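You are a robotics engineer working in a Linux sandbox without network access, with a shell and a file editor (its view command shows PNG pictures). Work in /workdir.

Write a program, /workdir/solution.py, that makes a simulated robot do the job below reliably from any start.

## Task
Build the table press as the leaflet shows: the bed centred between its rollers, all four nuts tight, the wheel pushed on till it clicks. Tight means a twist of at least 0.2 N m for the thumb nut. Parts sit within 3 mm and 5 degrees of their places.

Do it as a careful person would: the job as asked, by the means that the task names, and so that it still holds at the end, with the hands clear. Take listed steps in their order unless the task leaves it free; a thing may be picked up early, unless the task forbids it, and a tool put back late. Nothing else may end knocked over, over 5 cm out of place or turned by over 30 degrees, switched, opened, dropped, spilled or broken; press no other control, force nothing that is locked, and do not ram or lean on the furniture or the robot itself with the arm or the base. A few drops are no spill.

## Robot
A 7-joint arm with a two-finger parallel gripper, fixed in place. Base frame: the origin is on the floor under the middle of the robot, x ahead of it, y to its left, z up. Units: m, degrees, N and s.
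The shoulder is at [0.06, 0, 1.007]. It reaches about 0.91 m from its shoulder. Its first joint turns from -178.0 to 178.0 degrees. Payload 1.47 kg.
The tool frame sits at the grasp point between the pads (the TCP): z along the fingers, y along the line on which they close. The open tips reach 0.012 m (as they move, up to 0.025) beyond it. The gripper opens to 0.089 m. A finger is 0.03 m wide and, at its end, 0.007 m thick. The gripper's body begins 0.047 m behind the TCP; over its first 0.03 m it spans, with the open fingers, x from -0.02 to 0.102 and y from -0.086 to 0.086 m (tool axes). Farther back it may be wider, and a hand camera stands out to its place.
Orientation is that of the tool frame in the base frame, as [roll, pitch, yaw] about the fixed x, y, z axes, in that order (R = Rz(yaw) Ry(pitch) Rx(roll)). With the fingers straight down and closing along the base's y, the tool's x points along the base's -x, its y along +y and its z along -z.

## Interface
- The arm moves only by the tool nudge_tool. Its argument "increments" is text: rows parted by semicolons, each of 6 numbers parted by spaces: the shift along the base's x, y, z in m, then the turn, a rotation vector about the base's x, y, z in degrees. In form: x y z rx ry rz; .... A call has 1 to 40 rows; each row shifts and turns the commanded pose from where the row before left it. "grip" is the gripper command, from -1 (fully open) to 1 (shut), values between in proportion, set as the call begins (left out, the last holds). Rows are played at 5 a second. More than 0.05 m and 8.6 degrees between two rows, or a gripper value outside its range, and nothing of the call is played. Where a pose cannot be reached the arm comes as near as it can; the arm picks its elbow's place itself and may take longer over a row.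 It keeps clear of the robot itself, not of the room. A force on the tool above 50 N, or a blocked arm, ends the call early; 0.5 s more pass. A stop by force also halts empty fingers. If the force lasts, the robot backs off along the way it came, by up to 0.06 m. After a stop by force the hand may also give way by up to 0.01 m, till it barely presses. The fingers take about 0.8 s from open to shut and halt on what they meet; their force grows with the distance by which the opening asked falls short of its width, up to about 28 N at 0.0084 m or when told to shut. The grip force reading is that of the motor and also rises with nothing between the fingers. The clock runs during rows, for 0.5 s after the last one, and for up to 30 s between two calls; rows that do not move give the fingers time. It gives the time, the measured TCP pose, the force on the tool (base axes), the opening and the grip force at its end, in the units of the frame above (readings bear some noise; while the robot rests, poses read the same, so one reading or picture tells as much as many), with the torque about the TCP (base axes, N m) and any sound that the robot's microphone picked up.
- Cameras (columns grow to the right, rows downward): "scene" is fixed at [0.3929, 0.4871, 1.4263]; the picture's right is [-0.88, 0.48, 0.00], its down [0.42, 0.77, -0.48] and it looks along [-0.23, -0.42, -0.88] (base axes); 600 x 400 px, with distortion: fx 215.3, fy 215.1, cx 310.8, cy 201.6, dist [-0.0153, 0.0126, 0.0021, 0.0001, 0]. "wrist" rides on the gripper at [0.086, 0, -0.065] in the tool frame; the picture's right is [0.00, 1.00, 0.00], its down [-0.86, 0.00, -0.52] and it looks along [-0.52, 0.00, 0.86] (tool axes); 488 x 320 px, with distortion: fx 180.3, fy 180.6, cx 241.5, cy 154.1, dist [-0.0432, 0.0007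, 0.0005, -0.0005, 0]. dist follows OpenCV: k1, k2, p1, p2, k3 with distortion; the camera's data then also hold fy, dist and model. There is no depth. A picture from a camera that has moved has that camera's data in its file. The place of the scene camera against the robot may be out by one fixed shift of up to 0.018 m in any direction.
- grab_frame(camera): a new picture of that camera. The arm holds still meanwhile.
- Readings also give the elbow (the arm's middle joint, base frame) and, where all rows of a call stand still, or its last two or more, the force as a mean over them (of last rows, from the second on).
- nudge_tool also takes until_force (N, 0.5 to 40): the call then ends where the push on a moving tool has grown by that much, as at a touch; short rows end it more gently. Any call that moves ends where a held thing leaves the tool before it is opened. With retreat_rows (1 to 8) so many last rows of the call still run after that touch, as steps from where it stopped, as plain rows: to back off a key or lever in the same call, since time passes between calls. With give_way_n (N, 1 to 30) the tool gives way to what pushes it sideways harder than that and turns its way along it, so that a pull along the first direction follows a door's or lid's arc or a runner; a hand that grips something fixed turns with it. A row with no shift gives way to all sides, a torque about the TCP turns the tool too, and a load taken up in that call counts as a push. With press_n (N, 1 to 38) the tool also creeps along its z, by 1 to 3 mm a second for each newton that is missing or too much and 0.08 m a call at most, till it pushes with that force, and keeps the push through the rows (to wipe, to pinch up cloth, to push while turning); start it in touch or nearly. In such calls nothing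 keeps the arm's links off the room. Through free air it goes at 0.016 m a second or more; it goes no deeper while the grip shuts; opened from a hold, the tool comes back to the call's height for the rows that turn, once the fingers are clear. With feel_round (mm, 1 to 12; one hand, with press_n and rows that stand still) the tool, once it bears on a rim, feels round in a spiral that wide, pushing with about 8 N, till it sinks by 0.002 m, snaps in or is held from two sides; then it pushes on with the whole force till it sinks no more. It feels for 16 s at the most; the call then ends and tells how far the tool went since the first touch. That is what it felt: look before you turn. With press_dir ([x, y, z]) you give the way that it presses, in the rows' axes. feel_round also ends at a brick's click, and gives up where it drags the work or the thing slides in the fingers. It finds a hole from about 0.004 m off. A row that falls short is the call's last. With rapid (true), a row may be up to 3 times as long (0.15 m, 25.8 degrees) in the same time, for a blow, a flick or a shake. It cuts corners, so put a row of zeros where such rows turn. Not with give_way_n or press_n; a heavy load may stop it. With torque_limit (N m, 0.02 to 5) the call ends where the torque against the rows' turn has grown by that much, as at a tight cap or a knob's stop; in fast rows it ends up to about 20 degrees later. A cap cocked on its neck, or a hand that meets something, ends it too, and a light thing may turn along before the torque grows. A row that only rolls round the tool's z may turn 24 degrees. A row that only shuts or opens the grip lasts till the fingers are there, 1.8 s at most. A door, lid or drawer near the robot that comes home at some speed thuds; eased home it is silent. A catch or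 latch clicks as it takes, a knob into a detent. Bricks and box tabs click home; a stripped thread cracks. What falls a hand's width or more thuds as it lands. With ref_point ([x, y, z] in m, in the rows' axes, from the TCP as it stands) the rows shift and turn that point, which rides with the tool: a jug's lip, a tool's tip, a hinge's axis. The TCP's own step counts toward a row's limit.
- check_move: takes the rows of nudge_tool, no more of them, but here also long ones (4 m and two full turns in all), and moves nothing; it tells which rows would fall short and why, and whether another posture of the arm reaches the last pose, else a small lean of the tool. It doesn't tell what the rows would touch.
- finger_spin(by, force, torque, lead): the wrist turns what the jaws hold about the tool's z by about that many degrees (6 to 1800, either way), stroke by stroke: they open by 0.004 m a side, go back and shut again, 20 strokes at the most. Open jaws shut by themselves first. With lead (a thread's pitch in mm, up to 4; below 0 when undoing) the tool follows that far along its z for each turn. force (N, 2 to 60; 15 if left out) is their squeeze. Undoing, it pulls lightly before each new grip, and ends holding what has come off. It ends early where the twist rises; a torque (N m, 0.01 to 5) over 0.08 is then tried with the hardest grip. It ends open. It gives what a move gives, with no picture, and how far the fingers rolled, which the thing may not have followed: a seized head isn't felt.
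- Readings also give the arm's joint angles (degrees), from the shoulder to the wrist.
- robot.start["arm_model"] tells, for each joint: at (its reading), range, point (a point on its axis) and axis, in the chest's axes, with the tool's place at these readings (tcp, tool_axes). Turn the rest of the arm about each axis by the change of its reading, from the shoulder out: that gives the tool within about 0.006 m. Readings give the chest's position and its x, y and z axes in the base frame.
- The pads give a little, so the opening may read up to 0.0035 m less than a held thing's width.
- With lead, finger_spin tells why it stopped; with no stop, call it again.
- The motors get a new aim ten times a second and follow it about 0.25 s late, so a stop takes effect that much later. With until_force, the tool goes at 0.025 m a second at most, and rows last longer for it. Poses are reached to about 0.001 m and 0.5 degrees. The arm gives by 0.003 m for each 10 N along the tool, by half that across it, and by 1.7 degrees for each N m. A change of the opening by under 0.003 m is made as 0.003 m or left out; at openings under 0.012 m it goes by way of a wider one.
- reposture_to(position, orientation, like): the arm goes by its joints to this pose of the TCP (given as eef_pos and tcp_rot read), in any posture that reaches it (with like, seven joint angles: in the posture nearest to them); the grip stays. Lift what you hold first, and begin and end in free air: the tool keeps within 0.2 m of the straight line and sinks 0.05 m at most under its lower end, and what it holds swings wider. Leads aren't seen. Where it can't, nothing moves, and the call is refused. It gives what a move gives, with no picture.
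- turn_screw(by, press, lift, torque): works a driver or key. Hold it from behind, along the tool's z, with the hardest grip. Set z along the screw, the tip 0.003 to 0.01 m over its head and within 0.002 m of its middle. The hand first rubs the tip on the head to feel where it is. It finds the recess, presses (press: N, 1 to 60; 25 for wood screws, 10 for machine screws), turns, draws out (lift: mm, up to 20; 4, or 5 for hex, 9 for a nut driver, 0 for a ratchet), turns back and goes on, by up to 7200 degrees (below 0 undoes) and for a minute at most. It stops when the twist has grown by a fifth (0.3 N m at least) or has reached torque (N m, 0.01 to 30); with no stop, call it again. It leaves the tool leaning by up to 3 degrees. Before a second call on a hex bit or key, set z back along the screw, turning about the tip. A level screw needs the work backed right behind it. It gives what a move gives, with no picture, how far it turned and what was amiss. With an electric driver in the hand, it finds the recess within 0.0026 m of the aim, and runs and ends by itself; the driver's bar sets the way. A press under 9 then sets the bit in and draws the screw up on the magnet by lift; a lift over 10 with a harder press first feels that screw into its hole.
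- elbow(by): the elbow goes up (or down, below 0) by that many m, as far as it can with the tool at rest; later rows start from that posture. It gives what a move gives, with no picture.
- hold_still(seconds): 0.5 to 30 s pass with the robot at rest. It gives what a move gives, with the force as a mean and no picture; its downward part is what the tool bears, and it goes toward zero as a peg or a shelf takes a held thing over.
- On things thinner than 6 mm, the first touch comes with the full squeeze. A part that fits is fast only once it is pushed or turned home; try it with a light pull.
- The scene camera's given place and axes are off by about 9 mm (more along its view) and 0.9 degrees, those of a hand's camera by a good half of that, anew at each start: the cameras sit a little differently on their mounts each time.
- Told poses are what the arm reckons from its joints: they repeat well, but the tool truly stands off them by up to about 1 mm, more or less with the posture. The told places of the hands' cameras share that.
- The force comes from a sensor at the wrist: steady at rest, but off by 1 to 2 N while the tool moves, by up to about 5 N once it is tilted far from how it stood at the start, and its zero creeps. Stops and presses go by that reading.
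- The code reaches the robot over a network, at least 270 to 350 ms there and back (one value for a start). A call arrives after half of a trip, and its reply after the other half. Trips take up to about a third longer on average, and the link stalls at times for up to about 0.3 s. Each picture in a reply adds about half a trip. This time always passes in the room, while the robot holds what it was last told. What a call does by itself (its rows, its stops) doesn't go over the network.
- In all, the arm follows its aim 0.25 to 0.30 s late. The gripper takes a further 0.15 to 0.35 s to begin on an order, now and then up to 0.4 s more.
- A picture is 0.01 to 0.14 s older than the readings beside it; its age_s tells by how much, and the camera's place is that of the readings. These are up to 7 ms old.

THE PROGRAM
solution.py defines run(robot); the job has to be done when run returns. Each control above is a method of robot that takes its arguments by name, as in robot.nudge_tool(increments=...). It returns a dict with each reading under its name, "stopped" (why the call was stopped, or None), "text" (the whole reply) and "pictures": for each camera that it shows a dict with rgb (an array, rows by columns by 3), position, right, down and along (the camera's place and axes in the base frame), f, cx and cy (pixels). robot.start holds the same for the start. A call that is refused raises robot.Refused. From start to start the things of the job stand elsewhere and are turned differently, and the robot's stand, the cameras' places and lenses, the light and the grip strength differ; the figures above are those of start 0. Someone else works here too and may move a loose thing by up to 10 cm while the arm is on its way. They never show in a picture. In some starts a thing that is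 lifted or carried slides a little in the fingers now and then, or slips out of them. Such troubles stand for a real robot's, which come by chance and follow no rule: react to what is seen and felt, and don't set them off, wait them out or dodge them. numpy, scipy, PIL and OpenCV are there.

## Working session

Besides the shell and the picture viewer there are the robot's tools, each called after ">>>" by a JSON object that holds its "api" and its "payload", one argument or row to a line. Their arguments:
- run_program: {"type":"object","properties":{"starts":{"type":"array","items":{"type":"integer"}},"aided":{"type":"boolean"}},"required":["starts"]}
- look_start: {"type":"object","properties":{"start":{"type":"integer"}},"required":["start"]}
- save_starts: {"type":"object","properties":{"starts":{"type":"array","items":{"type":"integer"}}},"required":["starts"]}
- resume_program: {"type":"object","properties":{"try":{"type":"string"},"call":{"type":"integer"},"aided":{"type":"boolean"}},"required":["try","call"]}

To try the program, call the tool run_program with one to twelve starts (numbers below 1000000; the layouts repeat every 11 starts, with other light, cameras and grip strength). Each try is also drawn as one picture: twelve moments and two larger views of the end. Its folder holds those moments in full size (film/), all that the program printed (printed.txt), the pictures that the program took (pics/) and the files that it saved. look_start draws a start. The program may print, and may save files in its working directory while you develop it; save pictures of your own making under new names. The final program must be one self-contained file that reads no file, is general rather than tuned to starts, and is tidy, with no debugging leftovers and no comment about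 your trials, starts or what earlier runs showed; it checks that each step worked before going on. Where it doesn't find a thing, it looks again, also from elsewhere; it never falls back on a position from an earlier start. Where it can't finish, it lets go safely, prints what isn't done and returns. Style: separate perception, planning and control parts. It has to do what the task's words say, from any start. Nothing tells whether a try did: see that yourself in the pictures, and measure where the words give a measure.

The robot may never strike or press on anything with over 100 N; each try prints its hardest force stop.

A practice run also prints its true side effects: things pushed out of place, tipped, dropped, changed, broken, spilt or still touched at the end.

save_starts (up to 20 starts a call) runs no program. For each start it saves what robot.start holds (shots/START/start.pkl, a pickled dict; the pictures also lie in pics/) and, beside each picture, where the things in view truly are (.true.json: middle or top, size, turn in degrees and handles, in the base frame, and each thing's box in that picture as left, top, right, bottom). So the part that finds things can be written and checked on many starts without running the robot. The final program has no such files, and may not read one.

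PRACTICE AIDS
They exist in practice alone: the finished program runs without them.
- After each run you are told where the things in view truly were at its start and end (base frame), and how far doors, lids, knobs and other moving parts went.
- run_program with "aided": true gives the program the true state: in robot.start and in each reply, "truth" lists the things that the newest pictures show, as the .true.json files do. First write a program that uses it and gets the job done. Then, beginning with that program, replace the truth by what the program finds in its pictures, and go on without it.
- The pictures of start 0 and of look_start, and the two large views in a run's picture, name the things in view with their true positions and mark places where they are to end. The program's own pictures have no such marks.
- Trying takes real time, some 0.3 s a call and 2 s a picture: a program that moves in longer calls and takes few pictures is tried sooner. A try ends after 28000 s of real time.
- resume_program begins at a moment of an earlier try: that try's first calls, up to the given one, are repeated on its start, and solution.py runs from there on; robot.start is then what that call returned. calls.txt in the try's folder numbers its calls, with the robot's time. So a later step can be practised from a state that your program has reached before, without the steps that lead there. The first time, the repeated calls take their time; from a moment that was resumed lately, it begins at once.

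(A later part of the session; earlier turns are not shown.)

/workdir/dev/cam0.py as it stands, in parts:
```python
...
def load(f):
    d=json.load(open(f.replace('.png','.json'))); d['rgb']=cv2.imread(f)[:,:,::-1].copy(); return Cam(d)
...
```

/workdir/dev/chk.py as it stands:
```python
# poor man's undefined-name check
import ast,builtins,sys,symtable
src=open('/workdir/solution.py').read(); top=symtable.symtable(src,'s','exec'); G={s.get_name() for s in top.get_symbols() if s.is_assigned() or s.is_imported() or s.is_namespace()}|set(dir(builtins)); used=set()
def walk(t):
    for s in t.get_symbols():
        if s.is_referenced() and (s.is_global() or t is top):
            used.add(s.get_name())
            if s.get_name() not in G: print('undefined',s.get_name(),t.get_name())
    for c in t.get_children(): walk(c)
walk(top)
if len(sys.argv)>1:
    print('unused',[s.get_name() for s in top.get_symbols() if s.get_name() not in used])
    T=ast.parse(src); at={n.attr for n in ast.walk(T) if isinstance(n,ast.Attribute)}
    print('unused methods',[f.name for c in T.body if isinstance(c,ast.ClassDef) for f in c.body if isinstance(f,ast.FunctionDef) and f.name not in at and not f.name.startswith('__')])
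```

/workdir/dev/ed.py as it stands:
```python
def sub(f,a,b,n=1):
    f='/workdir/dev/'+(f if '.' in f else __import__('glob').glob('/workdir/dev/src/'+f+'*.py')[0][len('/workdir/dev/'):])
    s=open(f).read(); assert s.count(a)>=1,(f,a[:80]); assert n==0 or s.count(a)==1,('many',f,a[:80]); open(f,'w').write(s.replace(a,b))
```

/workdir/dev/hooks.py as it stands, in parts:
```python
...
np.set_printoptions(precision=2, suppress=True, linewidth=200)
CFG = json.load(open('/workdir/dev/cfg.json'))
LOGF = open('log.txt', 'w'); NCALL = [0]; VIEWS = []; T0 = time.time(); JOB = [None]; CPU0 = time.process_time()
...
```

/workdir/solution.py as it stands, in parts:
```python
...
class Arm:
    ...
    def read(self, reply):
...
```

```bash
cd /workdir/dev && cat build.sh && python3 - <<'E'
from ed import sub
sub('h_', 'TRIES = 7', 'TRIES = 10')
E
cat >> build.sh <<'E'
python3 - <<'P'
s = open('/workdir/solution.py').read()
s = s.replace("json.load(open('/workdir/dev/cfg.json'))", 'json.loads(%r)' % open('/workdir/dev/cfg.json').read().strip())
open('/workdir/solution.py', 'w').write(s)
P
E
./build.sh hooks.py; python3 chk.py; grep -n "^CFG" ../solution.py
```

```text
#!/bin/bash
# build.sh [extra files]: concatenates the sources (and dev extras) into solution.py
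cd /workdir/dev; cat src/*.py "$@" > /workdir/solution.py; python3 -m py_compile /workdir/solution.py && wc -l /workdir/solution.py
2688 /workdir/solution.py
2544:CFG = json.loads('{}')
```

>>> {"api": "run_program", "payload": {
  "starts": [19,20,21,26,33,34,35,36]
}}

```text
start 19: the program ran to its end; ended at 2518 s after 620 calls; force stops 0; side effects: none; picture: runs/026_start19/film.png
truly, at the start (base frame, m): press base middle [0.499, 0.431, 0.805], turned -134.0 degrees; side frame middle [0.037, 0.66, 0.785], turned -124.0 degrees; side frame middle [0.189, 0.656, 0.793], turned 98.0 degrees; bare roller middle [0.548, 0.118, 0.764], turned 44.0 degrees; felted roller middle [0.605, 0.16, 0.764], turned 44.0 degrees; press bed middle [0.28, 0.561, 0.772], turned -46.0 degrees; bearing block middle [0.637, 0.021, 0.759], turned -70.0 degrees; bridge bar middle [0.285, 0.403, 0.761], turned 124.0 degrees; bearing block middle [0.774, 0.407, 0.751], turned -5.0 degrees; bridge bar middle [0.403, 0.541, 0.761], turned -46.0 degrees; thumb nut middle [0.688, 0.29, 0.755], turned -46.0 degrees; thumb nut middle [0.635, 0.237, 0.755], turned -46.0 degrees; thumb nut middle [0.675, 0.179, 0.755], turned -46.0 degrees; thumb nut middle [0.724, 0.129, 0.755], turned -46.0 degrees; star wheel middle [0.759, 0.212, 0.765], turned -46.0 degrees
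truly, at the end (base frame, m): press base middle [0.499, 0.431, 0.805], turned -134.0 degrees; side frame middle [0.458, 0.388, 0.801], turned 46.0 degrees; side frame middle [0.541, 0.475, 0.801], turned -134.0 degrees; felted roller middle [0.493, 0.425, 0.816], turned -44.0 degrees; press bed middle [0.499, 0.432, 0.806], turned -134.0 degrees; bearing block middle [0.454, 0.384, 0.834], turned -134.0 degrees; bridge bar middle [0.452, 0.384, 0.859], turned 46.0 degrees; bearing block middle [0.546, 0.48, 0.834], turned -134.0 degrees; bridge bar middle [0.545, 0.48, 0.859], turned 46.0 degrees; thumb nut middle [0.423, 0.413, 0.863], turned 5.0 degrees; thumb nut middle [0.483, 0.355, 0.863], turned 82.0 degrees; thumb nut middle [0.575, 0.45, 0.863], turned -129.0 degrees; thumb nut middle [0.515, 0.508, 0.863], turned -37.0 degrees; star wheel middle [0.433, 0.362, 0.816], turned 136.0 degrees; roller board middle [0.644, 0.184, 0.747], turned -46.0 degrees; frame board middle [0.272, 0.569, 0.753], turned -46.0 degrees
Setback: the star wheel has been moved.
BUILT

start 20: the program ran to its end; ended at 2712 s after 667 calls; force stops 0; side effects: none; picture: runs/026_start20/film.png
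truly, at the start (base frame, m): press base middle [0.44, 0.444, 0.805], turned -145.0 degrees; side frame middle [0.1, 0.587, 0.793], turned -39.0 degrees; side frame middle [0.108, 0.747, 0.785], turned 109.0 degrees; bare roller middle [0.513, 0.142, 0.764], turned 48.0 degrees; felted roller middle [0.568, 0.188, 0.764], turned 48.0 degrees; press bed middle [0.247, 0.602, 0.772], turned -45.0 degrees; bearing block middle [0.44, 0.266, 0.751], turned -115.0 degrees; bridge bar middle [0.214, 0.44, 0.761], turned 146.0 degrees; bearing block middle [0.643, 0.383, 0.759], turned -146.0 degrees; bridge bar middle [0.371, 0.584, 0.761], turned -45.0 degrees; thumb nut middle [0.642, 0.323, 0.755], turned -42.0 degrees; thumb nut middle [0.592, 0.267, 0.755], turned -42.0 degrees; thumb nut middle [0.636, 0.212, 0.755], turned -42.0 degrees; thumb nut middle [0.688, 0.165, 0.755], turned -42.0 degrees; star wheel middle [0.718, 0.251, 0.765], turned -42.0 degrees
truly, at the end (base frame, m): press base middle [0.44, 0.444, 0.805], turned -145.0 degrees; side frame middle [0.49, 0.478, 0.801], turned -145.0 degrees; side frame middle [0.391, 0.41, 0.801], turned 35.0 degrees; felted roller middle [0.433, 0.439, 0.816], turned -56.0 degrees; press bed middle [0.44, 0.444, 0.806], turned -145.0 degrees; bearing block middle [0.495, 0.481, 0.834], turned -145.0 degrees; bridge bar middle [0.386, 0.407, 0.859], turned -145.0 degrees; bearing block middle [0.386, 0.407, 0.834], turned -145.0 degrees; bridge bar middle [0.494, 0.482, 0.859], turned 35.0 degrees; thumb nut middle [0.362, 0.441, 0.863], turned -141.0 degrees; thumb nut middle [0.41, 0.372, 0.863], turned -156.0 degrees; thumb nut middle [0.518, 0.447, 0.863], turned -32.0 degrees; thumb nut middle [0.47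, 0.516, 0.863], turned 146.0 degrees; star wheel middle [0.36, 0.39, 0.816], turned -56.0 degrees; roller board middle [0.605, 0.215, 0.747], turned -42.0 degrees
Setback: the thumb nut slipped out of the fingers.
Setback: the thumb nut slipped out of the fingers.
BUILT

start 21: the program ran to its end; ended at 2669 s after 662 calls; force stops 0; side effects: none; picture: runs/026_start21/film.png
truly, at the start (base frame, m): press base middle [0.463, 0.319, 0.805], turned -44.0 degrees; side frame middle [0.256, 0.622, 0.793], turned -23.0 degrees; side frame middle [0.102, 0.634, 0.785], turned 144.0 degrees; bare roller middle [0.524, 0.006, 0.764], turned 45.0 degrees; felted roller middle [0.581, 0.048, 0.764], turned 45.0 degrees; press bed middle [0.241, 0.448, 0.772], turned -42.0 degrees; bearing block middle [0.565, 0.171, 0.759], turned -45.0 degrees; bridge bar middle [0.266, 0.293, 0.761], turned -58.0 degrees; bearing block middle [0.834, 0.162, 0.751], turned -149.0 degrees; bridge bar middle [0.406, 0.492, 0.761], turned -147.0 degrees; thumb nut middle [0.663, 0.179, 0.755], turned -45.0 degrees; thumb nut middle [0.61, 0.126, 0.755], turned -45.0 degrees; thumb nut middle [0.651, 0.068, 0.755], turned -45.0 degrees; thumb nut middle [0.719, 0.015, 0.755], turned -16.0 degrees; star wheel middle [0.735, 0.103, 0.765], turned -45.0 degrees
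truly, at the end (base frame, m): press base middle [0.463, 0.319, 0.805], turned -44.0 degrees; side frame middle [0.42, 0.361, 0.801], turned -43.0 degrees; side frame middle [0.508, 0.278, 0.801], turned 137.0 degrees; bare roller middle [0.463, 0.319, 0.778], turned 46.0 degrees; felted roller middle [0.47, 0.313, 0.816], turned -134.0 degrees; press bed middle [0.462, 0.319, 0.806], turned -43.0 degrees; bearing block middle [0.415, 0.365, 0.834], turned -43.0 degrees; bridge bar middle [0.511, 0.274, 0.859], turned -44.0 degrees; bearing block middle [0.511, 0.274, 0.834], turned 136.0 degrees; bridge bar middle [0.416, 0.364, 0.859], turned 136.0 degrees; thumb nut middle [0.482, 0.243, 0.863], turned -64.0 degrees; thumb nut middle [0.54, 0.304, 0.863], turned -78.0 degrees; thumb nut middle [0.444, 0.395, 0.863], turned 33.0 degrees; thumb nut middle [0.386, 0.334, 0.863], turned -29.0 degrees; star wheel middle [0.534, 0.253, 0.816], turned 46.0 degrees; frame board middle [0.232, 0.456, 0.753], turned -42.0 degrees
Setback: the star wheel slipped out of the fingers.
BUILT

start 26: the program ran to its end; ended at 2705 s after 675 calls; force stops 0; side effects: none; picture: runs/026_start26/film.png
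truly, at the start (base frame, m): press base middle [0.47, 0.348, 0.805], turned -122.0 degrees; side frame middle [0.029, 0.584, 0.785], turned -11.0 degrees; side frame middle [0.073, 0.696, 0.785], turned 47.0 degrees; bare roller middle [0.524, 0.076, 0.764], turned 45.0 degrees; felted roller middle [0.581, 0.119, 0.764], turned 45.0 degrees; press bed middle [0.247, 0.531, 0.772], turned -45.0 degrees; bearing block middle [0.582, 0.271, 0.759], turned -131.0 degrees; bridge bar middle [0.264, 0.407, 0.761], turned -45.0 degrees; bearing block middle [0.824, 0.332, 0.751], turned 110.0 degrees; bridge bar middle [0.391, 0.486, 0.758], turned 120.0 degrees; thumb nut middle [0.663, 0.25, 0.755], turned -45.0 degrees; thumb nut middle [0.609, 0.197, 0.755], turned -45.0 degrees; thumb nut middle [0.651, 0.139, 0.755], turned -45.0 degrees; thumb nut middle [0.7, 0.089, 0.755], turned -45.0 degrees; star wheel middle [0.735, 0.173, 0.765], turned -45.0 degrees; frame board middle [0.238, 0.54, 0.753], turned -45.0 degrees
truly, at the end (base frame, m): press base middle [0.47, 0.348, 0.805], turned -122.0 degrees; side frame middle [0.502, 0.399, 0.801], turned -121.0 degrees; side frame middle [0.439, 0.296, 0.801], turned 58.0 degrees; bare roller middle [0.469, 0.347, 0.778], turned -31.0 degrees; felted roller middle [0.466, 0.34, 0.816], turned -32.0 degrees; press bed middle [0.47, 0.348, 0.806], turned -122.0 degrees; bearing block middle [0.505, 0.404, 0.834], turned -121.0 degrees; bridge bar middle [0.434, 0.292, 0.859], turned -122.0 degrees; bearing block middle [0.436, 0.291, 0.834], turned 58.0 degrees; bridge bar middle [0.505, 0.403, 0.859], turned 58.0 degrees; thumb nut middle [0.399, 0.314, 0.863], turned -95.0 degrees; thumb nut middle [0.471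, 0.269, 0.863], turned 150.0 degrees; thumb nut middle [0.541, 0.381, 0.863], turned 154.0 degrees; thumb nut middle [0.469, 0.426, 0.863], turned -16.0 degrees; star wheel middle [0.42, 0.266, 0.816], turned 148.0 degrees; roller board middle [0.62, 0.144, 0.747], turned -45.0 degrees
Setback: the bearing block slipped out of the fingers.
Setback: the thumb nut slipped out of the fingers.
BUILT

start 33: the program ran to its end; ended at 2694 s after 678 calls; force stops 0; side effects: none; picture: runs/026_start33/film.png
truly, at the start (base frame, m): press base middle [0.414, 0.412, 0.805], turned -10.0 degrees; side frame middle [-0.025, 0.656, 0.785], turned 106.0 degrees; side frame middle [0.191, 0.697, 0.793], turned 138.0 degrees; bare roller middle [0.467, 0.104, 0.764], turned 46.0 degrees; felted roller middle [0.523, 0.147, 0.764], turned 46.0 degrees; press bed middle [0.211, 0.566, 0.772], turned -45.0 degrees; bearing block middle [0.39, 0.186, 0.759], turned 180.0 degrees; bridge bar middle [0.042, 0.528, 0.761], turned 25.0 degrees; bearing block middle [0.684, 0.336, 0.751], turned 110.0 degrees; bridge bar middle [0.335, 0.549, 0.761], turned -45.0 degrees; thumb nut middle [0.603, 0.278, 0.755], turned -44.0 degrees; thumb nut middle [0.551, 0.225, 0.755], turned -44.0 degrees; thumb nut middle [0.592, 0.167, 0.755], turned -44.0 degrees; thumb nut middle [0.642, 0.118, 0.755], turned -44.0 degrees; star wheel middle [0.676, 0.203, 0.765], turned -44.0 degrees
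truly, at the end (base frame, m): press base middle [0.414, 0.412, 0.805], turned -10.0 degrees; side frame middle [0.474, 0.401, 0.801], turned 170.0 degrees; side frame middle [0.356, 0.422, 0.801], turned -10.0 degrees; felted roller middle [0.424, 0.41, 0.816], turned 80.0 degrees; press bed middle [0.415, 0.411, 0.806], turned 170.0 degrees; bearing block middle [0.35, 0.424, 0.834], turned 170.0 degrees; bridge bar middle [0.48, 0.4, 0.859], turned -10.0 degrees; bearing block middle [0.479, 0.4, 0.834], turned 170.0 degrees; bridge bar middle [0.35, 0.423, 0.859], turned -10.0 degrees; thumb nut middle [0.487, 0.442, 0.863], turned -87.0 degrees; thumb nut middle [0.472, 0.359, 0.863], turned 85.0 degrees; thumb nut middle [0.357, 0.465, 0.863], turned -6.0 degrees; thumb nut middle [0.342, 0.382, 0.863], turned -68.0 degrees; star wheel middle [0.51, 0.394, 0.816], turned 80.0 degrees; roller board middle [0.562, 0.172, 0.747], turned -44.0 degrees
Setback: the thumb nut slipped out of the fingers.
Setback: the star wheel slipped out of the fingers.
BUILT

start 34: the program ran to its end; ended at 2270 s after 539 calls; force stops 0; side effects: none; picture: runs/026_start34/film.png
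truly, at the start (base frame, m): press base middle [0.382, 0.274, 0.805], turned -133.0 degrees; side frame middle [-0.022, 0.542, 0.785], turned -59.0 degrees; side frame middle [0.182, 0.764, 0.785], turned 34.0 degrees; bare roller middle [0.489, 0.041, 0.764], turned 45.0 degrees; felted roller middle [0.546, 0.083, 0.764], turned 45.0 degrees; press bed middle [0.211, 0.496, 0.772], turned -45.0 degrees; bearing block middle [0.374, 0.084, 0.752], turned 31.0 degrees; bridge bar middle [0.093, 0.377, 0.758], turned -123.0 degrees; bearing block middle [0.692, 0.237, 0.752], turned 66.0 degrees; bridge bar middle [0.354, 0.454, 0.759], turned 154.0 degrees; thumb nut middle [0.625, 0.191, 0.755], turned -168.0 degrees; thumb nut middle [0.59, 0.155, 0.755], turned 62.0 degrees; thumb nut middle [0.615, 0.103, 0.755], turned -45.0 degrees; thumb nut middle [0.665, 0.054, 0.755], turned -45.0 degrees; star wheel middle [0.699, 0.138, 0.765], turned -45.0 degrees
truly, at the end (base frame, m): press base middle [0.381, 0.274, 0.805], turned -132.0 degrees; side frame middle [0.422, 0.318, 0.801], turned -133.0 degrees; side frame middle [0.341, 0.229, 0.801], turned 47.0 degrees; felted roller middle [0.376, 0.267, 0.816], turned -43.0 degrees; press bed middle [0.381, 0.274, 0.806], turned -132.0 degrees; bearing block middle [0.427, 0.322, 0.834], turned 47.0 degrees; bridge bar middle [0.336, 0.225, 0.859], turned 47.0 degrees; bearing block middle [0.337, 0.225, 0.834], turned 47.0 degrees; bridge bar middle [0.425, 0.322, 0.859], turned -133.0 degrees; thumb nut middle [0.306, 0.253, 0.863], turned -85.0 degrees; thumb nut middle [0.368, 0.197, 0.863], turned -17.0 degrees; thumb nut middle [0.457, 0.294, 0.863], turned -143.0 degrees; thumb nut middle [0.395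, 0.351, 0.863], turned 96.0 degrees; star wheel middle [0.317, 0.202, 0.816], turned 137.0 degrees; roller board middle [0.585, 0.108, 0.747], turned -45.0 degrees; press leaflet middle [0.529, 0.588, 0.873], turned -43.0 degrees
BUILT

start 35: the program ran to its end; ended at 3050 s after 736 calls; force stops 1, the hardest at 50 N; side effects: none; picture: runs/026_start35/film.png
truly, at the start (base frame, m): press base middle [0.517, 0.425, 0.805], turned 131.0 degrees; side frame middle [0.211, 0.81, 0.785], turned 88.0 degrees; side frame middle [0.083, 0.706, 0.785], turned -164.0 degrees; bare roller middle [0.56, 0.112, 0.764], turned 45.0 degrees; felted roller middle [0.616, 0.154, 0.764], turned 45.0 degrees; press bed middle [0.282, 0.566, 0.772], turned -45.0 degrees; bearing block middle [0.63, 0.375, 0.751], turned -137.0 degrees; bridge bar middle [0.191, 0.428, 0.759], turned -115.0 degrees; bearing block middle [0.798, 0.448, 0.751], turned -42.0 degrees; bridge bar middle [0.413, 0.53, 0.761], turned 160.0 degrees; thumb nut middle [0.698, 0.285, 0.755], turned -45.0 degrees; thumb nut middle [0.645, 0.232, 0.755], turned -45.0 degrees; thumb nut middle [0.676, 0.16, 0.755], turned 129.0 degrees; thumb nut middle [0.735, 0.125, 0.755], turned -45.0 degrees; star wheel middle [0.77, 0.209, 0.765], turned -45.0 degrees; frame board middle [0.274, 0.575, 0.753], turned -45.0 degrees
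truly, at the end (base frame, m): press base middle [0.517, 0.425, 0.805], turned 131.0 degrees; side frame middle [0.557, 0.379, 0.801], turned 131.0 degrees; side frame middle [0.477, 0.471, 0.801], turned -49.0 degrees; felted roller middle [0.512, 0.431, 0.816], turned -138.0 degrees; press bed middle [0.516, 0.425, 0.806], turned -49.0 degrees; bearing block middle [0.561, 0.375, 0.834], turned -49.0 degrees; bridge bar middle [0.474, 0.475, 0.859], turned 131.0 degrees; bearing block middle [0.474, 0.475, 0.834], turned -49.0 degrees; bridge bar middle [0.561, 0.376, 0.859], turned 131.0 degrees; thumb nut middle [0.442, 0.447, 0.863], turned 43.0 degrees; thumb nut middle [0.505, 0.502, 0.863], turned -92.0 degrees; thumb nut middle [0.529, 0.347, 0.863], turned -157.0 degrees; thumb nut middle [0.592, 0.403, 0.863], turned 12.0 degrees; star wheel middle [0.454, 0.497, 0.816], turned 41.0 degrees; roller board middle [0.655, 0.179, 0.747], turned -45.0 degrees
Setback: the bearing block slipped out of the fingers.
Setback: the bearing block slipped out of the fingers.
Setback: the thumb nut slipped out of the fingers.
BUILT

start 36: the program ran to its end; ended at 2644 s after 656 calls; force stops 0; side effects: none; picture: runs/026_start36/film.png
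truly, at the start (base frame, m): press base middle [0.495, 0.33, 0.805], turned 47.0 degrees; side frame middle [0.157, 0.702, 0.785], turned -58.0 degrees; side frame middle [0.31, 0.682, 0.792], turned -69.0 degrees; bare roller middle [0.56, 0.041, 0.764], turned 45.0 degrees; felted roller middle [0.616, 0.083, 0.764], turned 45.0 degrees; press bed middle [0.267, 0.482, 0.772], turned -47.0 degrees; bearing block middle [0.593, 0.253, 0.751], turned 135.0 degrees; bridge bar middle [0.321, 0.327, 0.748], turned -44.0 degrees; bearing block middle [0.76, 0.279, 0.751], turned -118.0 degrees; bridge bar middle [0.419, 0.483, 0.761], turned 135.0 degrees; thumb nut middle [0.685, 0.217, 0.755], turned 50.0 degrees; thumb nut middle [0.645, 0.161, 0.755], turned -45.0 degrees; thumb nut middle [0.686, 0.103, 0.755], turned -45.0 degrees; thumb nut middle [0.735, 0.054, 0.755], turned -45.0 degrees; star wheel middle [0.77, 0.138, 0.765], turned -45.0 degrees
truly, at the end (base frame, m): press base middle [0.461, 0.305, 0.805], turned 72.0 degrees; side frame middle [0.48, 0.362, 0.801], turned -108.0 degrees; side frame middle [0.443, 0.247, 0.801], turned 72.0 degrees; bare roller middle [0.462, 0.304, 0.778], turned 162.0 degrees; felted roller middle [0.464, 0.313, 0.816], turned 162.0 degrees; press bed middle [0.461, 0.305, 0.806], turned -107.0 degrees; bearing block middle [0.441, 0.241, 0.834], turned 72.0 degrees; bridge bar middle [0.442, 0.242, 0.859], turned 72.0 degrees; bearing block middle [0.481, 0.367, 0.834], turned -108.0 degrees; bridge bar middle [0.481, 0.368, 0.859], turned 72.0 degrees; thumb nut middle [0.521, 0.355, 0.863], turned 36.0 degrees; thumb nut middle [0.441, 0.381, 0.863], turned -48.0 degrees; thumb nut middle [0.401, 0.255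, 0.863], turned -136.0 degrees; thumb nut middle [0.481, 0.229, 0.863], turned -24.0 degrees; star wheel middle [0.491, 0.396, 0.816], turned -18.0 degrees; frame board middle [0.259, 0.49, 0.753], turned -47.0 degrees
Setback: the thumb nut slipped out of the fingers.
BUILT
```

```bash
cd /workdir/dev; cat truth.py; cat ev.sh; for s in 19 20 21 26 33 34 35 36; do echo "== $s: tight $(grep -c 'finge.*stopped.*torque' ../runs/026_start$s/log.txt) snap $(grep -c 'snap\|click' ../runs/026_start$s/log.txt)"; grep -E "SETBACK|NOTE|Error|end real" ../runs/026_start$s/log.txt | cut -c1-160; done
```

```text
import re,sys,numpy as np
# lines: "start: base x y yaw; name x y z yaw; ..." in mm
W={'fr':[(60.65,0,801),(-60.65,0,801)],'fe':[(10.1,0,816)],'ba':[(0,0,778)],'bed':[(0,0,806)],'bl':[(66,0,834),(-66,0,834)],'bar':[(66,0,859),(-66,0,859)],'n':[(66*a,42*b,863) for a in(1,-1) for b in (1,-1)],'w':[(96.5,0,816)]}
for line in sys.stdin:
    if ':' not in line: continue
    s,r=line.split(':'); it=[p.split() for p in r.split(';')]; bx,by,yaw=map(float,it[0]); a=np.radians(yaw); R=np.array([[np.cos(a),np.sin(a)],[-np.sin(a),np.cos(a)]]); out=[]
    for p in it[1:]:
        q=np.r_[R@(np.array(p[1:3],float)-[bx,by]),float(p[3])]; d=min((q-w for w in W[p[0]]),key=np.linalg.norm)
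        out.append('%s(%.1f,%.1f,%.0f)'%(p[0],*d))
    print(s,' '.join(out))
#!/bin/bash
# ev.sh RUN [from] [to]: drop events
awk -F'[][]' -v a=${2:-0} -v b=${3:-99999} '/^\[/{ok=($2>=a&&$2<=b)} ok' /workdir/runs/$1/log.txt | grep -E 'DROP|SETBACK|SEARCHED|STAGED|GAVE|Error|SEATED' | grep -v -e 'slipped out' -e 'press is not' -e 'fell short' -e refused -e 'tries in' | python3 -c "
import sys,re
out=[]
for l in sys.stdin:
    l=re.sub(r'SEARCHED .* -> ','FOUND ',l.strip()).replace('NOTE ','')
    l=re.sub(r'(\d{2,})\.\d*',r'\1',l); l=re.sub(r'\s+',' ',l).replace('[ ','[').replace(' ]',']').replace('.]',']').replace('. ',' ')
    for a in ('side ','bearing ','bridge ','thumb ','star ','the ','plan '): l=l.replace(a,'')
    if 'SEATED' in l: l='OK '+l.split()[2]
    out.append(re.sub(r' tip \[[^]]*\]','',l))
print(' ; '.join(out))"
== 19: tight 4 snap 1
[53] NOTE carried high
[188] NOTE bed [-0.8 -0.1 -0. ]
[541] SETBACK the star wheel has been moved
[619] NOTE bed [-0.9 -0.1 -0.2]
[620] end real 2907s cpu 159s rss 423 MB
== 20: tight 4 snap 1
[191] NOTE bed [-1.4  2.7 -0.9]
[476] SETBACK the thumb nut slipped out of the fingers
[522] SETBACK the thumb nut slipped out of the fingers
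[666] NOTE bed [-1.  -0.3 -0.4]
[667] end real 2936s cpu 186s rss 398 MB
== 21: tight 4 snap 1
[196] NOTE bed [-0.6  0.2  0.6]
[572] SETBACK the star wheel slipped out of the fingers
[581] SETBACK the star wheel is not to be seen on its seat
[625] NOTE carried high
[661] NOTE bed [-0.5  0.3  0.1]
[662] end real 2979s cpu 159s rss 403 MB
== 26: tight 4 snap 1
[196] NOTE bed [-1.1 -0.2  0.6]
[309] SETBACK the bearing block slipped out of the fingers
[566] SETBACK the thumb nut slipped out of the fingers
[674] NOTE bed [-0.4  0.3  0.2]
[675] end real 3017s cpu 221s rss 451 MB
== 33: tight 4 snap 1
[197] NOTE bed [ 0.8 -1.4  0.4]
[418] SETBACK the thumb nut slipped out of the fingers
[595] SETBACK the star wheel slipped out of the fingers
[677] NOTE bed [ 0.7 -0.1  0.3]
[678] end real 3067s cpu 168s rss 436 MB
== 34: tight 4 snap 1
[179] NOTE bed [-0.3 -0.5  0.2]
[538] NOTE bed [-0.7 -0.4  0.4]
[539] end real 2764s cpu 119s rss 475 MB
== 35: tight 4 snap 1
[200] NOTE bed [0.5 0.4 0.6]
[335] SETBACK the bearing block slipped out of the fingers
[381] SETBACK the bearing block slipped out of the fingers
[529] SETBACK the thumb nut slipped out of the fingers
[735] NOTE bed [0.7 0.1 0.5]
[736] end real 3336s cpu 286s rss 427 MB
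== 36: tight 4 snap 1
[69] NOTE drag [-45.  -0.  -0.  -0.   0.  27.]
[217] NOTE bed [-0.  -0.2  0.1]
[543] SETBACK the thumb nut slipped out of the fingers
[655] NOTE bed [ 0.1 -0.6 -0.2]
[656] end real 3142s cpu 183s rss 435 MB
```

```bash
cd /workdir/dev; python3 truth.py <<'E'
19: 499 431 -134; bed 499 432 806; fe 493 425 816; bl 454 384 834; bl 546 480 834; bar 452 384 859; bar 545 480 859; w 433 362 816; fr 458 388 801; fr 541 475 801
20: 440 444 -145; bed 440 444 806; fe 433 439 816; bl 495 481 834; bl 386 407 834; bar 386 407 859; bar 494 482 859; w 360 390 816; fr 490 478 801; fr 391 410 801
21: 463 319 -44; bed 462 319 806; fe 470 313 816; bl 415 365 834; bl 511 274 834; bar 511 274 859; bar 416 364 859; w 534 253 816; ba 463 319 778
26: 470 348 -122; bed 470 348 806; fe 466 340 816; bl 505 404 834; bl 436 291 834; bar 434 292 859; bar 505 403 859; w 420 266 816; ba 469 347 778
33: 414 412 -10; bed 415 411 806; fe 424 410 816; bl 350 424 834; bl 479 400 834; bar 480 400 859; bar 350 423 859; w 510 394 816
34: 381 274 -132.4; bed 381 274 806; fe 376 267 816; bl 427 322 834; bl 337 225 834; bar 336 225 859; bar 425 322 859; w 317 202 816
35: 517 425 131; bed 516 425 806; fe 512 431 816; bl 561 375 834; bl 474 475 834; bar 474 475 859; bar 561 376 859; w 454 497 816
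36: 461 305 72; bed 461 305 806; fe 464 313 816; bl 441 241 834; bl 481 367 834; bar 442 242 859; bar 481 368 859; w 491 396 816; ba 462 304 778
E
grep -n -i "force above\|50 N\|stopped: force\|force stop" ../runs/026_start35/log.txt | cut -c1-330 | head; grep -o "stopped: [a-z ]*" ../runs/026_start35/log.txt | sort | uniq -c
```

```text
19 bed(-0.7,-0.7,0) fe(-1.6,-0.1,0) bl(-0.9,0.3,0) bl(-1.9,-0.2,0) bar(0.5,-1.2,0) bar(-1.2,-0.9,0) w(-1.0,0.5,0) fr(-1.2,0.4,0) fr(-0.2,-0.4,0)
20 bed(0.0,0.0,0) fe(-1.5,0.1,0) bl(-0.3,1.2,0) bl(-0.5,-0.7,0) bar(-0.5,-0.7,0) bar(-0.0,-0.2,0) w(0.0,-1.7,0) fr(0.2,0.8,0) fr(-1.0,-0.3,0)
21 bed(-0.7,-0.7,0) fe(-0.9,0.5,0) bl(-0.5,-0.3,0) bl(-0.2,1.0,0) bar(-0.2,1.0,0) bar(0.9,-0.3,0) w(0.4,1.8,0) ba(0.0,0.0,0)
26 bed(0.0,0.0,0) fe(-1.2,0.8,0) bl(-0.0,0.0,0) bl(0.4,1.4,0) bar(0.6,-0.9,0) bar(0.8,0.5,0) w(-0.5,1.1,0) ba(1.4,-0.3,0)
33 bed(1.2,-0.8,0) fe(0.1,-0.2,0) bl(0.9,0.7,0) bl(0.1,-0.5,0) bar(1.1,-0.4,0) bar(1.1,-0.3,0) w(1.2,-1.1,0)
34 bed(0.0,0.0,0) fe(-1.6,1.0,0) bl(-0.5,1.6,0) bl(-0.1,0.5,0) bar(0.5,-0.2,0) bar(0.9,0.1,0) w(-0.2,1.3,0)
35 bed(0.7,0.8,0) fe(-2.3,-0.2,0) bl(-0.6,-0.4,0) bl(-0.1,-0.4,0) bar(-0.1,-0.4,0) bar(0.2,-1.1,0) w(-0.8,0.3,0)
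36 bed(0.0,0.0,0) fe(-1.6,-0.4,0) bl(-1.0,-0.8,0) bl(-0.9,0.1,0) bar(0.2,-1.4,0) bar(0.1,0.4,0) w(-0.7,-0.4,0) ba(-0.6,-1.3,0)
80:[82]   . nudge 12 {'until_force': 12} t254 [585.6 392.  859.1] F [ 0.7  0.  -0.1] M [0.   0.14 0.01] w55.6 j3 32 j7 -101 stops so far: 1, the hardest at 50 N | stopped in row 2: the force on the tool passed its limit at 50 N (the readings are from after the stop); the commanded pose is now the measured one
81:[83]   . nudge 6 {} t257 [585.5 391.9 932.3] F [ 0.3  0.  -0.7] M [0.01 0.11 0.  ] w55.3 j3 33 j7 -98 stops so far: 1, the hardest at 50 N
82:[84]   . nudge 9 {} t260 [561.7 376.  926.2] F [-0.3  0.   0. ] M [ 0.01 -0.01 -0.01] w55.3 j3 24 j7 -82 stops so far: 1, the hardest at 50 N
83:[85]   . nudge 3 {} t261 [560.5 375.9 918.5] F [ 0.  -0.2  0.4] M [ 0.02  0.02 -0.01] w55.3 j3 24 j7 -82 stops so far: 1, the hardest at 50 N
84:[86]   . nudge 1 {'grip': -1.0} t263 [560.5 376.  918.6] F [-0.2  0.   0.2] M [ 0.   -0.01 -0.01] w88.7 j3 24 j7 -82 mean force: [-0.06, -0.24, 0.33] | stops so far: 1, the hardest at 50 N
85:[88]   . nudge 36 {} t272 [553.8 379.6 918.2] F [ 0.  -0.1  0. ] M [ 0.02  0.02 -0.02] w88.7 j3 -0 j7 59 stops so far: 1, the hardest at 50 N
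91:[90]   . nudge 27 {} t279 [ 77.  664.4 929.4] F [ 0.3 -0.4 -0.2] M [0.05 0.07 0.02] w88.7 j3 23 j7 41 stops so far: 1, the hardest at 50 N
92:[91]   . nudge 5 {'until_force': 12} t282 [ 78.  664.1 877.2] F [ 0.2 -0.3 -0.4] M [0.05 0.05 0.01] w88.7 j3 21 j7 43 stops so far: 1, the hardest at 50 N
93:[93]   . nudge 11 {'until_force': 12} t286 [116.  667.8 873.6] F [ 0.2  0.1 -0.2] M [-0.04  0.07 -0.03] w88.7 j3 35 j7 36 stops so far: 1, the hardest at 50 N
94:[95]   . nudge 30 {'until_force': 12} t294 [ 93.  669.1 878. ] F [ 0.4 -0.4  0.1] M [0.04 0.07 0.02] w88.7 j3 39 j7 -40 stops so far: 1, the hardest at 50 N
      4 stopped: the twist at the wrist rose to the torque asked for
```

```bash
cd /workdir/dev; cat lg.sh; sed -n 60,92p ../runs/026_start35/log.txt | cut -c1-260; sed -n 78,86p ../runs/026_start35/calls.txt | cut -c1-600
```

```text
#!/bin/bash
# lg.sh RUN [from] [to] [mode]: b=brief, m=medium, c=calls, a=all
f=/workdir/runs/$1/log.txt
awk -F'[][]' -v a=${2:-0} -v b=${3:-99999} '/^\[/{ok=($2>=a&&$2<=b)} ok' $f | sed 's/the force on the tool changed by as much as was asked.*/TOUCH/; s/mean force:/mf/; s/until_force/uf/' | case ${4:-b} in
 b) grep -E '===|SETBACK|FELT|BINDS|SEARCHED|SLID|SEATED|STAGED|False|finge|click|sound|Error|end real|NOTE' ;;
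 m) grep -v -e '  \. nudge' -e '  \. repos' -e '^  ' ;;
 c) grep '  \. ' ;;
 a) cat ;;
esac | cut -c1-${5:-170}
[66] BINDS
[67]   . nudge 4 {} t217 [586.2 392.  966.5] F [ 0.3 -0.3 -3.5] M [ 0.11 -0.03 -0.04] w46.4 j3 33 j7 -97 mean force: [0.13, -0.05, -3.55]
[68]   . nudge 2 {} t218 [586.2 392.  966.5] F [ 0.1 -0.3 -3.6] M [ 0.11 -0.05 -0.05] w46.4 j3 33 j7 -97 
[69]   . nudge 40 {'until_force': 11} t227 [586.1 392.5 886.6] F [ 0.3  3.  -2.3] M [0.14 0.01 0.01] w46.4 j3 33 j7 -100 
[70]   . nudge 10 {'until_force': 11} t230 [586.2 392.6 868.6] F [ 0.3  3.4 -2.8] M [0.1  0.   0.02] w46.4 j3 32 j7 -101 
[71]   . nudge 8 {'until_force': 11} t233 [586.  392.7 866.4] F [1.5 3.7 4.3] M [-0.27  0.38  0.06] w46.4 j3 32 j7 -101 
[71] BINDS
[72]   . nudge 4 {} t234 [586.1 392.7 866.3] F [0.9 3.3 2.8] M [ 0.23 -0.06  0.05] w46.4 j3 32 j7 -101 mean force: [0.85, 3.25, 3.8]
[73]   . nudge 2 {} t236 [586.2 392.6 866.3] F [-1.5  0.7  4.5] M [0.18 0.08 0.04] w46.4 j3 32 j7 -101 
[74]   . nudge 6 {'until_force': 15} t238 [586.2 392.7 866.3] F [-3.7 -1.4 10.3] M [0.04 0.15 0.02] w46.4 j3 32 j7 -101 
[74] BINDS
[75]   . nudge 4 {} t239 [586.3 392.7 866.3] F [-3.9 -1.2 10.2] M [0.01 0.13 0.02] w46.4 j3 32 j7 -101 mean force: [-3.87, -1.26, 10.34]
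[76]   . nudge 2 {} t241 [586.4 392.7 866.3] F [-1.6  1.7  8.5] M [ 0.14 -0.11  0.04] w46.4 j3 32 j7 -101 
[77]   . nudge 6 {'until_force': 19} t243 [586.4 392.7 866.2] F [-4.3 -1.7 16.7] M [ 0.02  0.06 -0.04] w46.4 j3 33 j7 -101 
[77] BINDS
[78]   . nudge 4 {} t245 [586.4 392.7 866.1] F [-3.2 -1.1 15.7] M [ 0.16  0.05 -0.01] w46.4 j3 33 j7 -101 mean force: [-3.11, -0.97, 16.14]
[79]   . nudge 2 {} t246 [586.4 392.7 866. ] F [-2.7 -0.9 16.5] M [-0.16  0.42  0.15] w46.4 j3 33 j7 -101 
[80]   . nudge 6 {'until_force': 19} t248 [586.4 392.4 865.7] F [-5.8 -3.3 22.2] M [-0.01  0.28 -0.02] w46.4 j3 33 j7 -101 
[80] slid in True side frame end off goal (base axes) [-0.04 -0.17  1.97] ang 0.9
[81]   . nudge 1 {'grip': -0.246} t253 [586.6 392.7 865.8] F [ 0.4  0.1 -0.4] M [0.   0.09 0.  ] w55.3 j3 32 j7 -101 mean force: [-0.04, 0.29, -0.67]
[82]   . nudge 12 {'until_force': 12} t254 [585.6 392.  859.1] F [ 0.7  0.  -0.1] M [0.   0.14 0.01] w55.6 j3 32 j7 -101 stops so far: 1, the hardest at 50 N | stopped in row 2: the force on the tool passed its limit at 50 N (the readings are from after the st
[83]   . nudge 6 {} t257 [585.5 391.9 932.3] F [ 0.3  0.  -0.7] M [0.01 0.11 0.  ] w55.3 j3 33 j7 -98 stops so far: 1, the hardest at 50 N
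[84]   . nudge 9 {} t260 [561.7 376.  926.2] F [-0.3  0.   0. ] M [ 0.01 -0.01 -0.01] w55.3 j3 24 j7 -82 stops so far: 1, the hardest at 50 N
[85]   . nudge 3 {} t261 [560.5 375.9 918.5] F [ 0.  -0.2  0.4] M [ 0.02  0.02 -0.01] w55.3 j3 24 j7 -82 stops so far: 1, the hardest at 50 N
[86]   . nudge 1 {'grip': -1.0} t263 [560.5 376.  918.6] F [-0.2  0.   0.2] M [ 0.   -0.01 -0.01] w88.7 j3 24 j7 -82 mean force: [-0.06, -0.24, 0.33] | stops so far: 1, the hardest at 50 N
[88]   . nudge 36 {} t272 [553.8 379.6 918.2] F [ 0.  -0.1  0. ] M [ 0.02  0.02 -0.02] w88.7 j3 -0 j7 59 stops so far: 1, the hardest at 50 N
[89] follow v22,23 True [ 0.76 -0.76 -0.43 -0.   -0.03 -0.26] z 739.5
[89] refine side frame v22,23 sup 0.85 off [ 0.58 -0.88  1.71] -> [-0.93 -0.89  1.38] ang 0.4
[89] refine side frame v22,23 sup 0.85 off [ 0.58 -0.88  1.05] -> [-0.94 -0.88  1.35] ang 0.4
[89] SEATED side frame [-0.9 -0.9  1.4] ang 0.4
[89] === seat 1 side frame real 364s cpu 46s
[90]   . nudge 27 {} t279 [ 77.  664.4 929.4] F [ 0.3 -0.4 -0.2] M [0.05 0.07 0.02] w88.7 j3 23 j7 41 stops so far: 1, the hardest at 50 N
[91]   . nudge 5 {'until_force': 12} t282 [ 78.  664.1 877.2] F [ 0.2 -0.3 -0.4] M [0.05 0.05 0.01] w88.7 j3 21 j7 43 stops so far: 1, the hardest at 50 N
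78 244.6 s nudge_tool
79 245.9 s nudge_tool
80 248.0 s nudge_tool
81 253.3 s nudge_tool
82 254.5 s nudge_tool
83 257.0 s nudge_tool
84 259.7 s nudge_tool
85 261.2 s nudge_tool
86 262.9 s nudge_tool
```

```bash
cd /workdir/dev; sed -n 40,82p ../runs/026_start35/log.txt | cut -c1-420 | sed 's/the force on the tool changed by as much as was asked/TOUCH/'
```

```text
[51]   . nudge 4 {} t162 [241.8 801.6 847.1] F [-0.4 -0.5 -0.6] M [ 0.13 -0.13  0.01] w46.4 j3 15 j7 -10 mean force: [-0.06, -0.51, -0.35]
[52]   . nudge 9 {'until_force': 20} t165 [242.3 801.9 877.9] F [ 0.4 -0.3 -4.2] M [ 0.1  -0.03  0.05] w46.4 j3 15 j7 -10 
[53] held v19 sup 0.82 n 202  d [ 0.17 -0.29 -0.33] [ 0.07 -0.33  0.43]
[53] carry 82
[54]   . nudge 40 {'until_force': 12} t179 [348.  587.1 894.4] F [ 0.3 -0.2 -3. ] M [ 0.05 -0.04  0.01] w46.4 j3 30 j7 -47 
[55]   . nudge 40 {'until_force': 12} t197 [ 584.6  393.9 1000.6] F [-0.1 -0.2 -3.7] M [ 0.09 -0.05 -0.04] w46.4 j3 34 j7 -96 
[56]   . nudge 2 {'until_force': 12} t198 [ 584.8  393.4 1000.9] F [-0.3  0.  -3.5] M [ 0.06 -0.08 -0.04] w46.4 j3 34 j7 -96 mean force: [-0.17, -0.17, -3.64]
[57] held v20 sup 0.68 n 205  d [1.15 0.96 1.99] [-1.12  1.13 -0.08]
[57] follow v20 True [-0.35  1.14 -0.02  0.18 -0.13  0.06] z 739.9
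[58]   . nudge 10 {'until_force': 4} t202 [586.2 392.3 983.9] F [ 0.6  0.  -3.7] M [0.08 0.04 0.01] w46.4 j3 33 j7 -96 
[59] held v21 sup 0.69 n 205  d [-0.22 -0.03  0.31] [-0.04 -0.09 -0.02]
[59] follow v21 True [-0.2  -0.39  0.   -0.08 -0.07 -0.01] z 739.9
[60]   . nudge 3 {'until_force': 4} t204 [585.9 392.9 981.5] F [ 0.2 -0.3 -3.2] M [ 0.08 -0.04 -0.05] w46.4 j3 33 j7 -95 
[61]   . nudge 4 {} t206 [585.8 393.  981.3] F [ 0.  -0.2 -3.5] M [ 0.09 -0.04 -0.04] w46.4 j3 33 j7 -95 mean force: [0.05, -0.12, -3.48]
[62]   . nudge 11 {'until_force': 3} t209 [586.8 392.  971.2] F [ 0.   1.4 -3.4] M [ 0.31  0.04 -0.02] w46.4 j3 33 j7 -96 
[63]   . nudge 40 {'until_force': 3} t210 [587.  391.8 966.6] F [ 0.3  0.5 -2.2] M [0.16 0.06 0.01] w46.4 j3 33 j7 -96 stopped in row 5: TOUCH; the commanded pose now lies on the row's line, as far along as the tool got
[63] BINDS
[64]   . nudge 4 {} t212 [586.6 391.9 966.6] F [-0.6  1.1 -3.6] M [ 0.22  0.09 -0.01] w46.4 j3 33 j7 -97 mean force: [-0.27, 0.88, -3.17]
[65]   . nudge 2 {} t213 [586.9 392.1 967. ] F [ 0.2  0.5 -3.1] M [ 0.09 -0.03 -0.03] w46.4 j3 33 j7 -96 
[66]   . nudge 40 {'until_force': 7} t215 [587.2 391.6 966.6] F [-0.2 -0.1 -2.6] M [ 0.07  0.01 -0.03] w46.4 j3 33 j7 -97 stopped in row 4: TOUCH; the commanded pose now lies on the row's line, as far along as the tool got
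[66] BINDS
[67]   . nudge 4 {} t217 [586.2 392.  966.5] F [ 0.3 -0.3 -3.5] M [ 0.11 -0.03 -0.04] w46.4 j3 33 j7 -97 mean force: [0.13, -0.05, -3.55]
[68]   . nudge 2 {} t218 [586.2 392.  966.5] F [ 0.1 -0.3 -3.6] M [ 0.11 -0.05 -0.05] w46.4 j3 33 j7 -97 
[69]   . nudge 40 {'until_force': 11} t227 [586.1 392.5 886.6] F [ 0.3  3.  -2.3] M [0.14 0.01 0.01] w46.4 j3 33 j7 -100 
[70]   . nudge 10 {'until_force': 11} t230 [586.2 392.6 868.6] F [ 0.3  3.4 -2.8] M [0.1  0.   0.02] w46.4 j3 32 j7 -101 
[71]   . nudge 8 {'until_force': 11} t233 [586.  392.7 866.4] F [1.5 3.7 4.3] M [-0.27  0.38  0.06] w46.4 j3 32 j7 -101 
[71] BINDS
[72]   . nudge 4 {} t234 [586.1 392.7 866.3] F [0.9 3.3 2.8] M [ 0.23 -0.06  0.05] w46.4 j3 32 j7 -101 mean force: [0.85, 3.25, 3.8]
[73]   . nudge 2 {} t236 [586.2 392.6 866.3] F [-1.5  0.7  4.5] M [0.18 0.08 0.04] w46.4 j3 32 j7 -101 
[74]   . nudge 6 {'until_force': 15} t238 [586.2 392.7 866.3] F [-3.7 -1.4 10.3] M [0.04 0.15 0.02] w46.4 j3 32 j7 -101 
[74] BINDS
[75]   . nudge 4 {} t239 [586.3 392.7 866.3] F [-3.9 -1.2 10.2] M [0.01 0.13 0.02] w46.4 j3 32 j7 -101 mean force: [-3.87, -1.26, 10.34]
[76]   . nudge 2 {} t241 [586.4 392.7 866.3] F [-1.6  1.7  8.5] M [ 0.14 -0.11  0.04] w46.4 j3 32 j7 -101 
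[77]   . nudge 6 {'until_force': 19} t243 [586.4 392.7 866.2] F [-4.3 -1.7 16.7] M [ 0.02  0.06 -0.04] w46.4 j3 33 j7 -101 
[77] BINDS
[78]   . nudge 4 {} t245 [586.4 392.7 866.1] F [-3.2 -1.1 15.7] M [ 0.16  0.05 -0.01] w46.4 j3 33 j7 -101 mean force: [-3.11, -0.97, 16.14]
[79]   . nudge 2 {} t246 [586.4 392.7 866. ] F [-2.7 -0.9 16.5] M [-0.16  0.42  0.15] w46.4 j3 33 j7 -101 
[80]   . nudge 6 {'until_force': 19} t248 [586.4 392.4 865.7] F [-5.8 -3.3 22.2] M [-0.01  0.28 -0.02] w46.4 j3 33 j7 -101 
[80] slid in True side frame end off goal (base axes) [-0.04 -0.17  1.97] ang 0.9
[81]   . nudge 1 {'grip': -0.246} t253 [586.6 392.7 865.8] F [ 0.4  0.1 -0.4] M [0.   0.09 0.  ] w55.3 j3 32 j7 -101 mean force: [-0.04, 0.29, -0.67]
[82]   . nudge 12 {'until_force': 12} t254 [585.6 392.  859.1] F [ 0.7  0.  -0.1] M [0.   0.14 0.01] w55.6 j3 32 j7 -101 stops so far: 1, the hardest at 50 N | stopped in row 2: the force on the tool passed its limit at 50 N (the readings are from after the stop); the commanded pose is now the measured one
[83]   . nudge 6 {} t257 [585.5 391.9 932.3] F [ 0.3  0.  -0.7] M [0.01 0.11 0.  ] w55.3 j3 33 j7 -98 stops so far: 1, the hardest at 50 N
[84]   . nudge 9 {} t260 [561.7 376.  926.2] F [-0.3  0.   0. ] M [ 0.01 -0.01 -0.01] w55.3 j3 24 j7 -82 stops so far: 1, the hardest at 50 N
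```

```bash
cd /workdir/runs; ls | tr '\n' ' '; echo; for d in 0*; do case $d in 023*|024*) continue;; esac; [ -f $d/log.txt ] && grep -h "slipped out" $d/log.txt | grep SETBACK | sed "s/.*SETBACK the //; s/ slipped.*//"; done | sort | uniq -c; echo; cat 02[56]*/log.txt | grep -o "stopped[^|]*" | sed 's/[0-9.]\+/N/g' | sort | uniq -c | sort -rn | cut -c1-260
```

```text
002_start6 003_start6 004_start6 005_start6 006_start6 007_start6 008_start9 009_start0 009_start1 009_start10 009_start2 009_start3 009_start4 009_start5 009_start6 009_start7 009_start8 009_start9 010_start8 011_start8 012_start8 013_start0 014_start0 015_start0 016_start0 017_start0 018_start0 019_start1 019_start3 019_start4 019_start5 019_start6 019_start7 019_start8 019_start9 020_start0 021_start2 022_start22 022_start23 022_start24 022_start25 022_start28 022_start32 023_start0 023_start1 023_start24 023_start3 023_start4 023_start5 023_start6 023_start7 024_start10 024_start2 024_start22 024_start23 024_start25 024_start28 024_start8 024_start9 025_start11 025_start12 025_start13 025_start14 025_start15 025_start16 025_start17 025_start18 026_start19 026_start20 026_start21 026_start26 026_start33 026_start34 026_start35 026_start36 
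      5 bearing block
      2 bridge bar
      2 side frame
      5 star wheel
      8 thumb nut

    446 stopped in row N: the force on the tool changed by as much as was asked; the commanded pose now lies on the row's line, as far along as the tool got
     64 stopped: the twist at the wrist rose to the torque asked for
     17 stopped in row N: the held thing left the tool; the commanded pose is now the measured one
      1 stopped in row N: the force on the tool passed its limit at N N (the readings are from after the stop); the commanded pose is now the measured one
```

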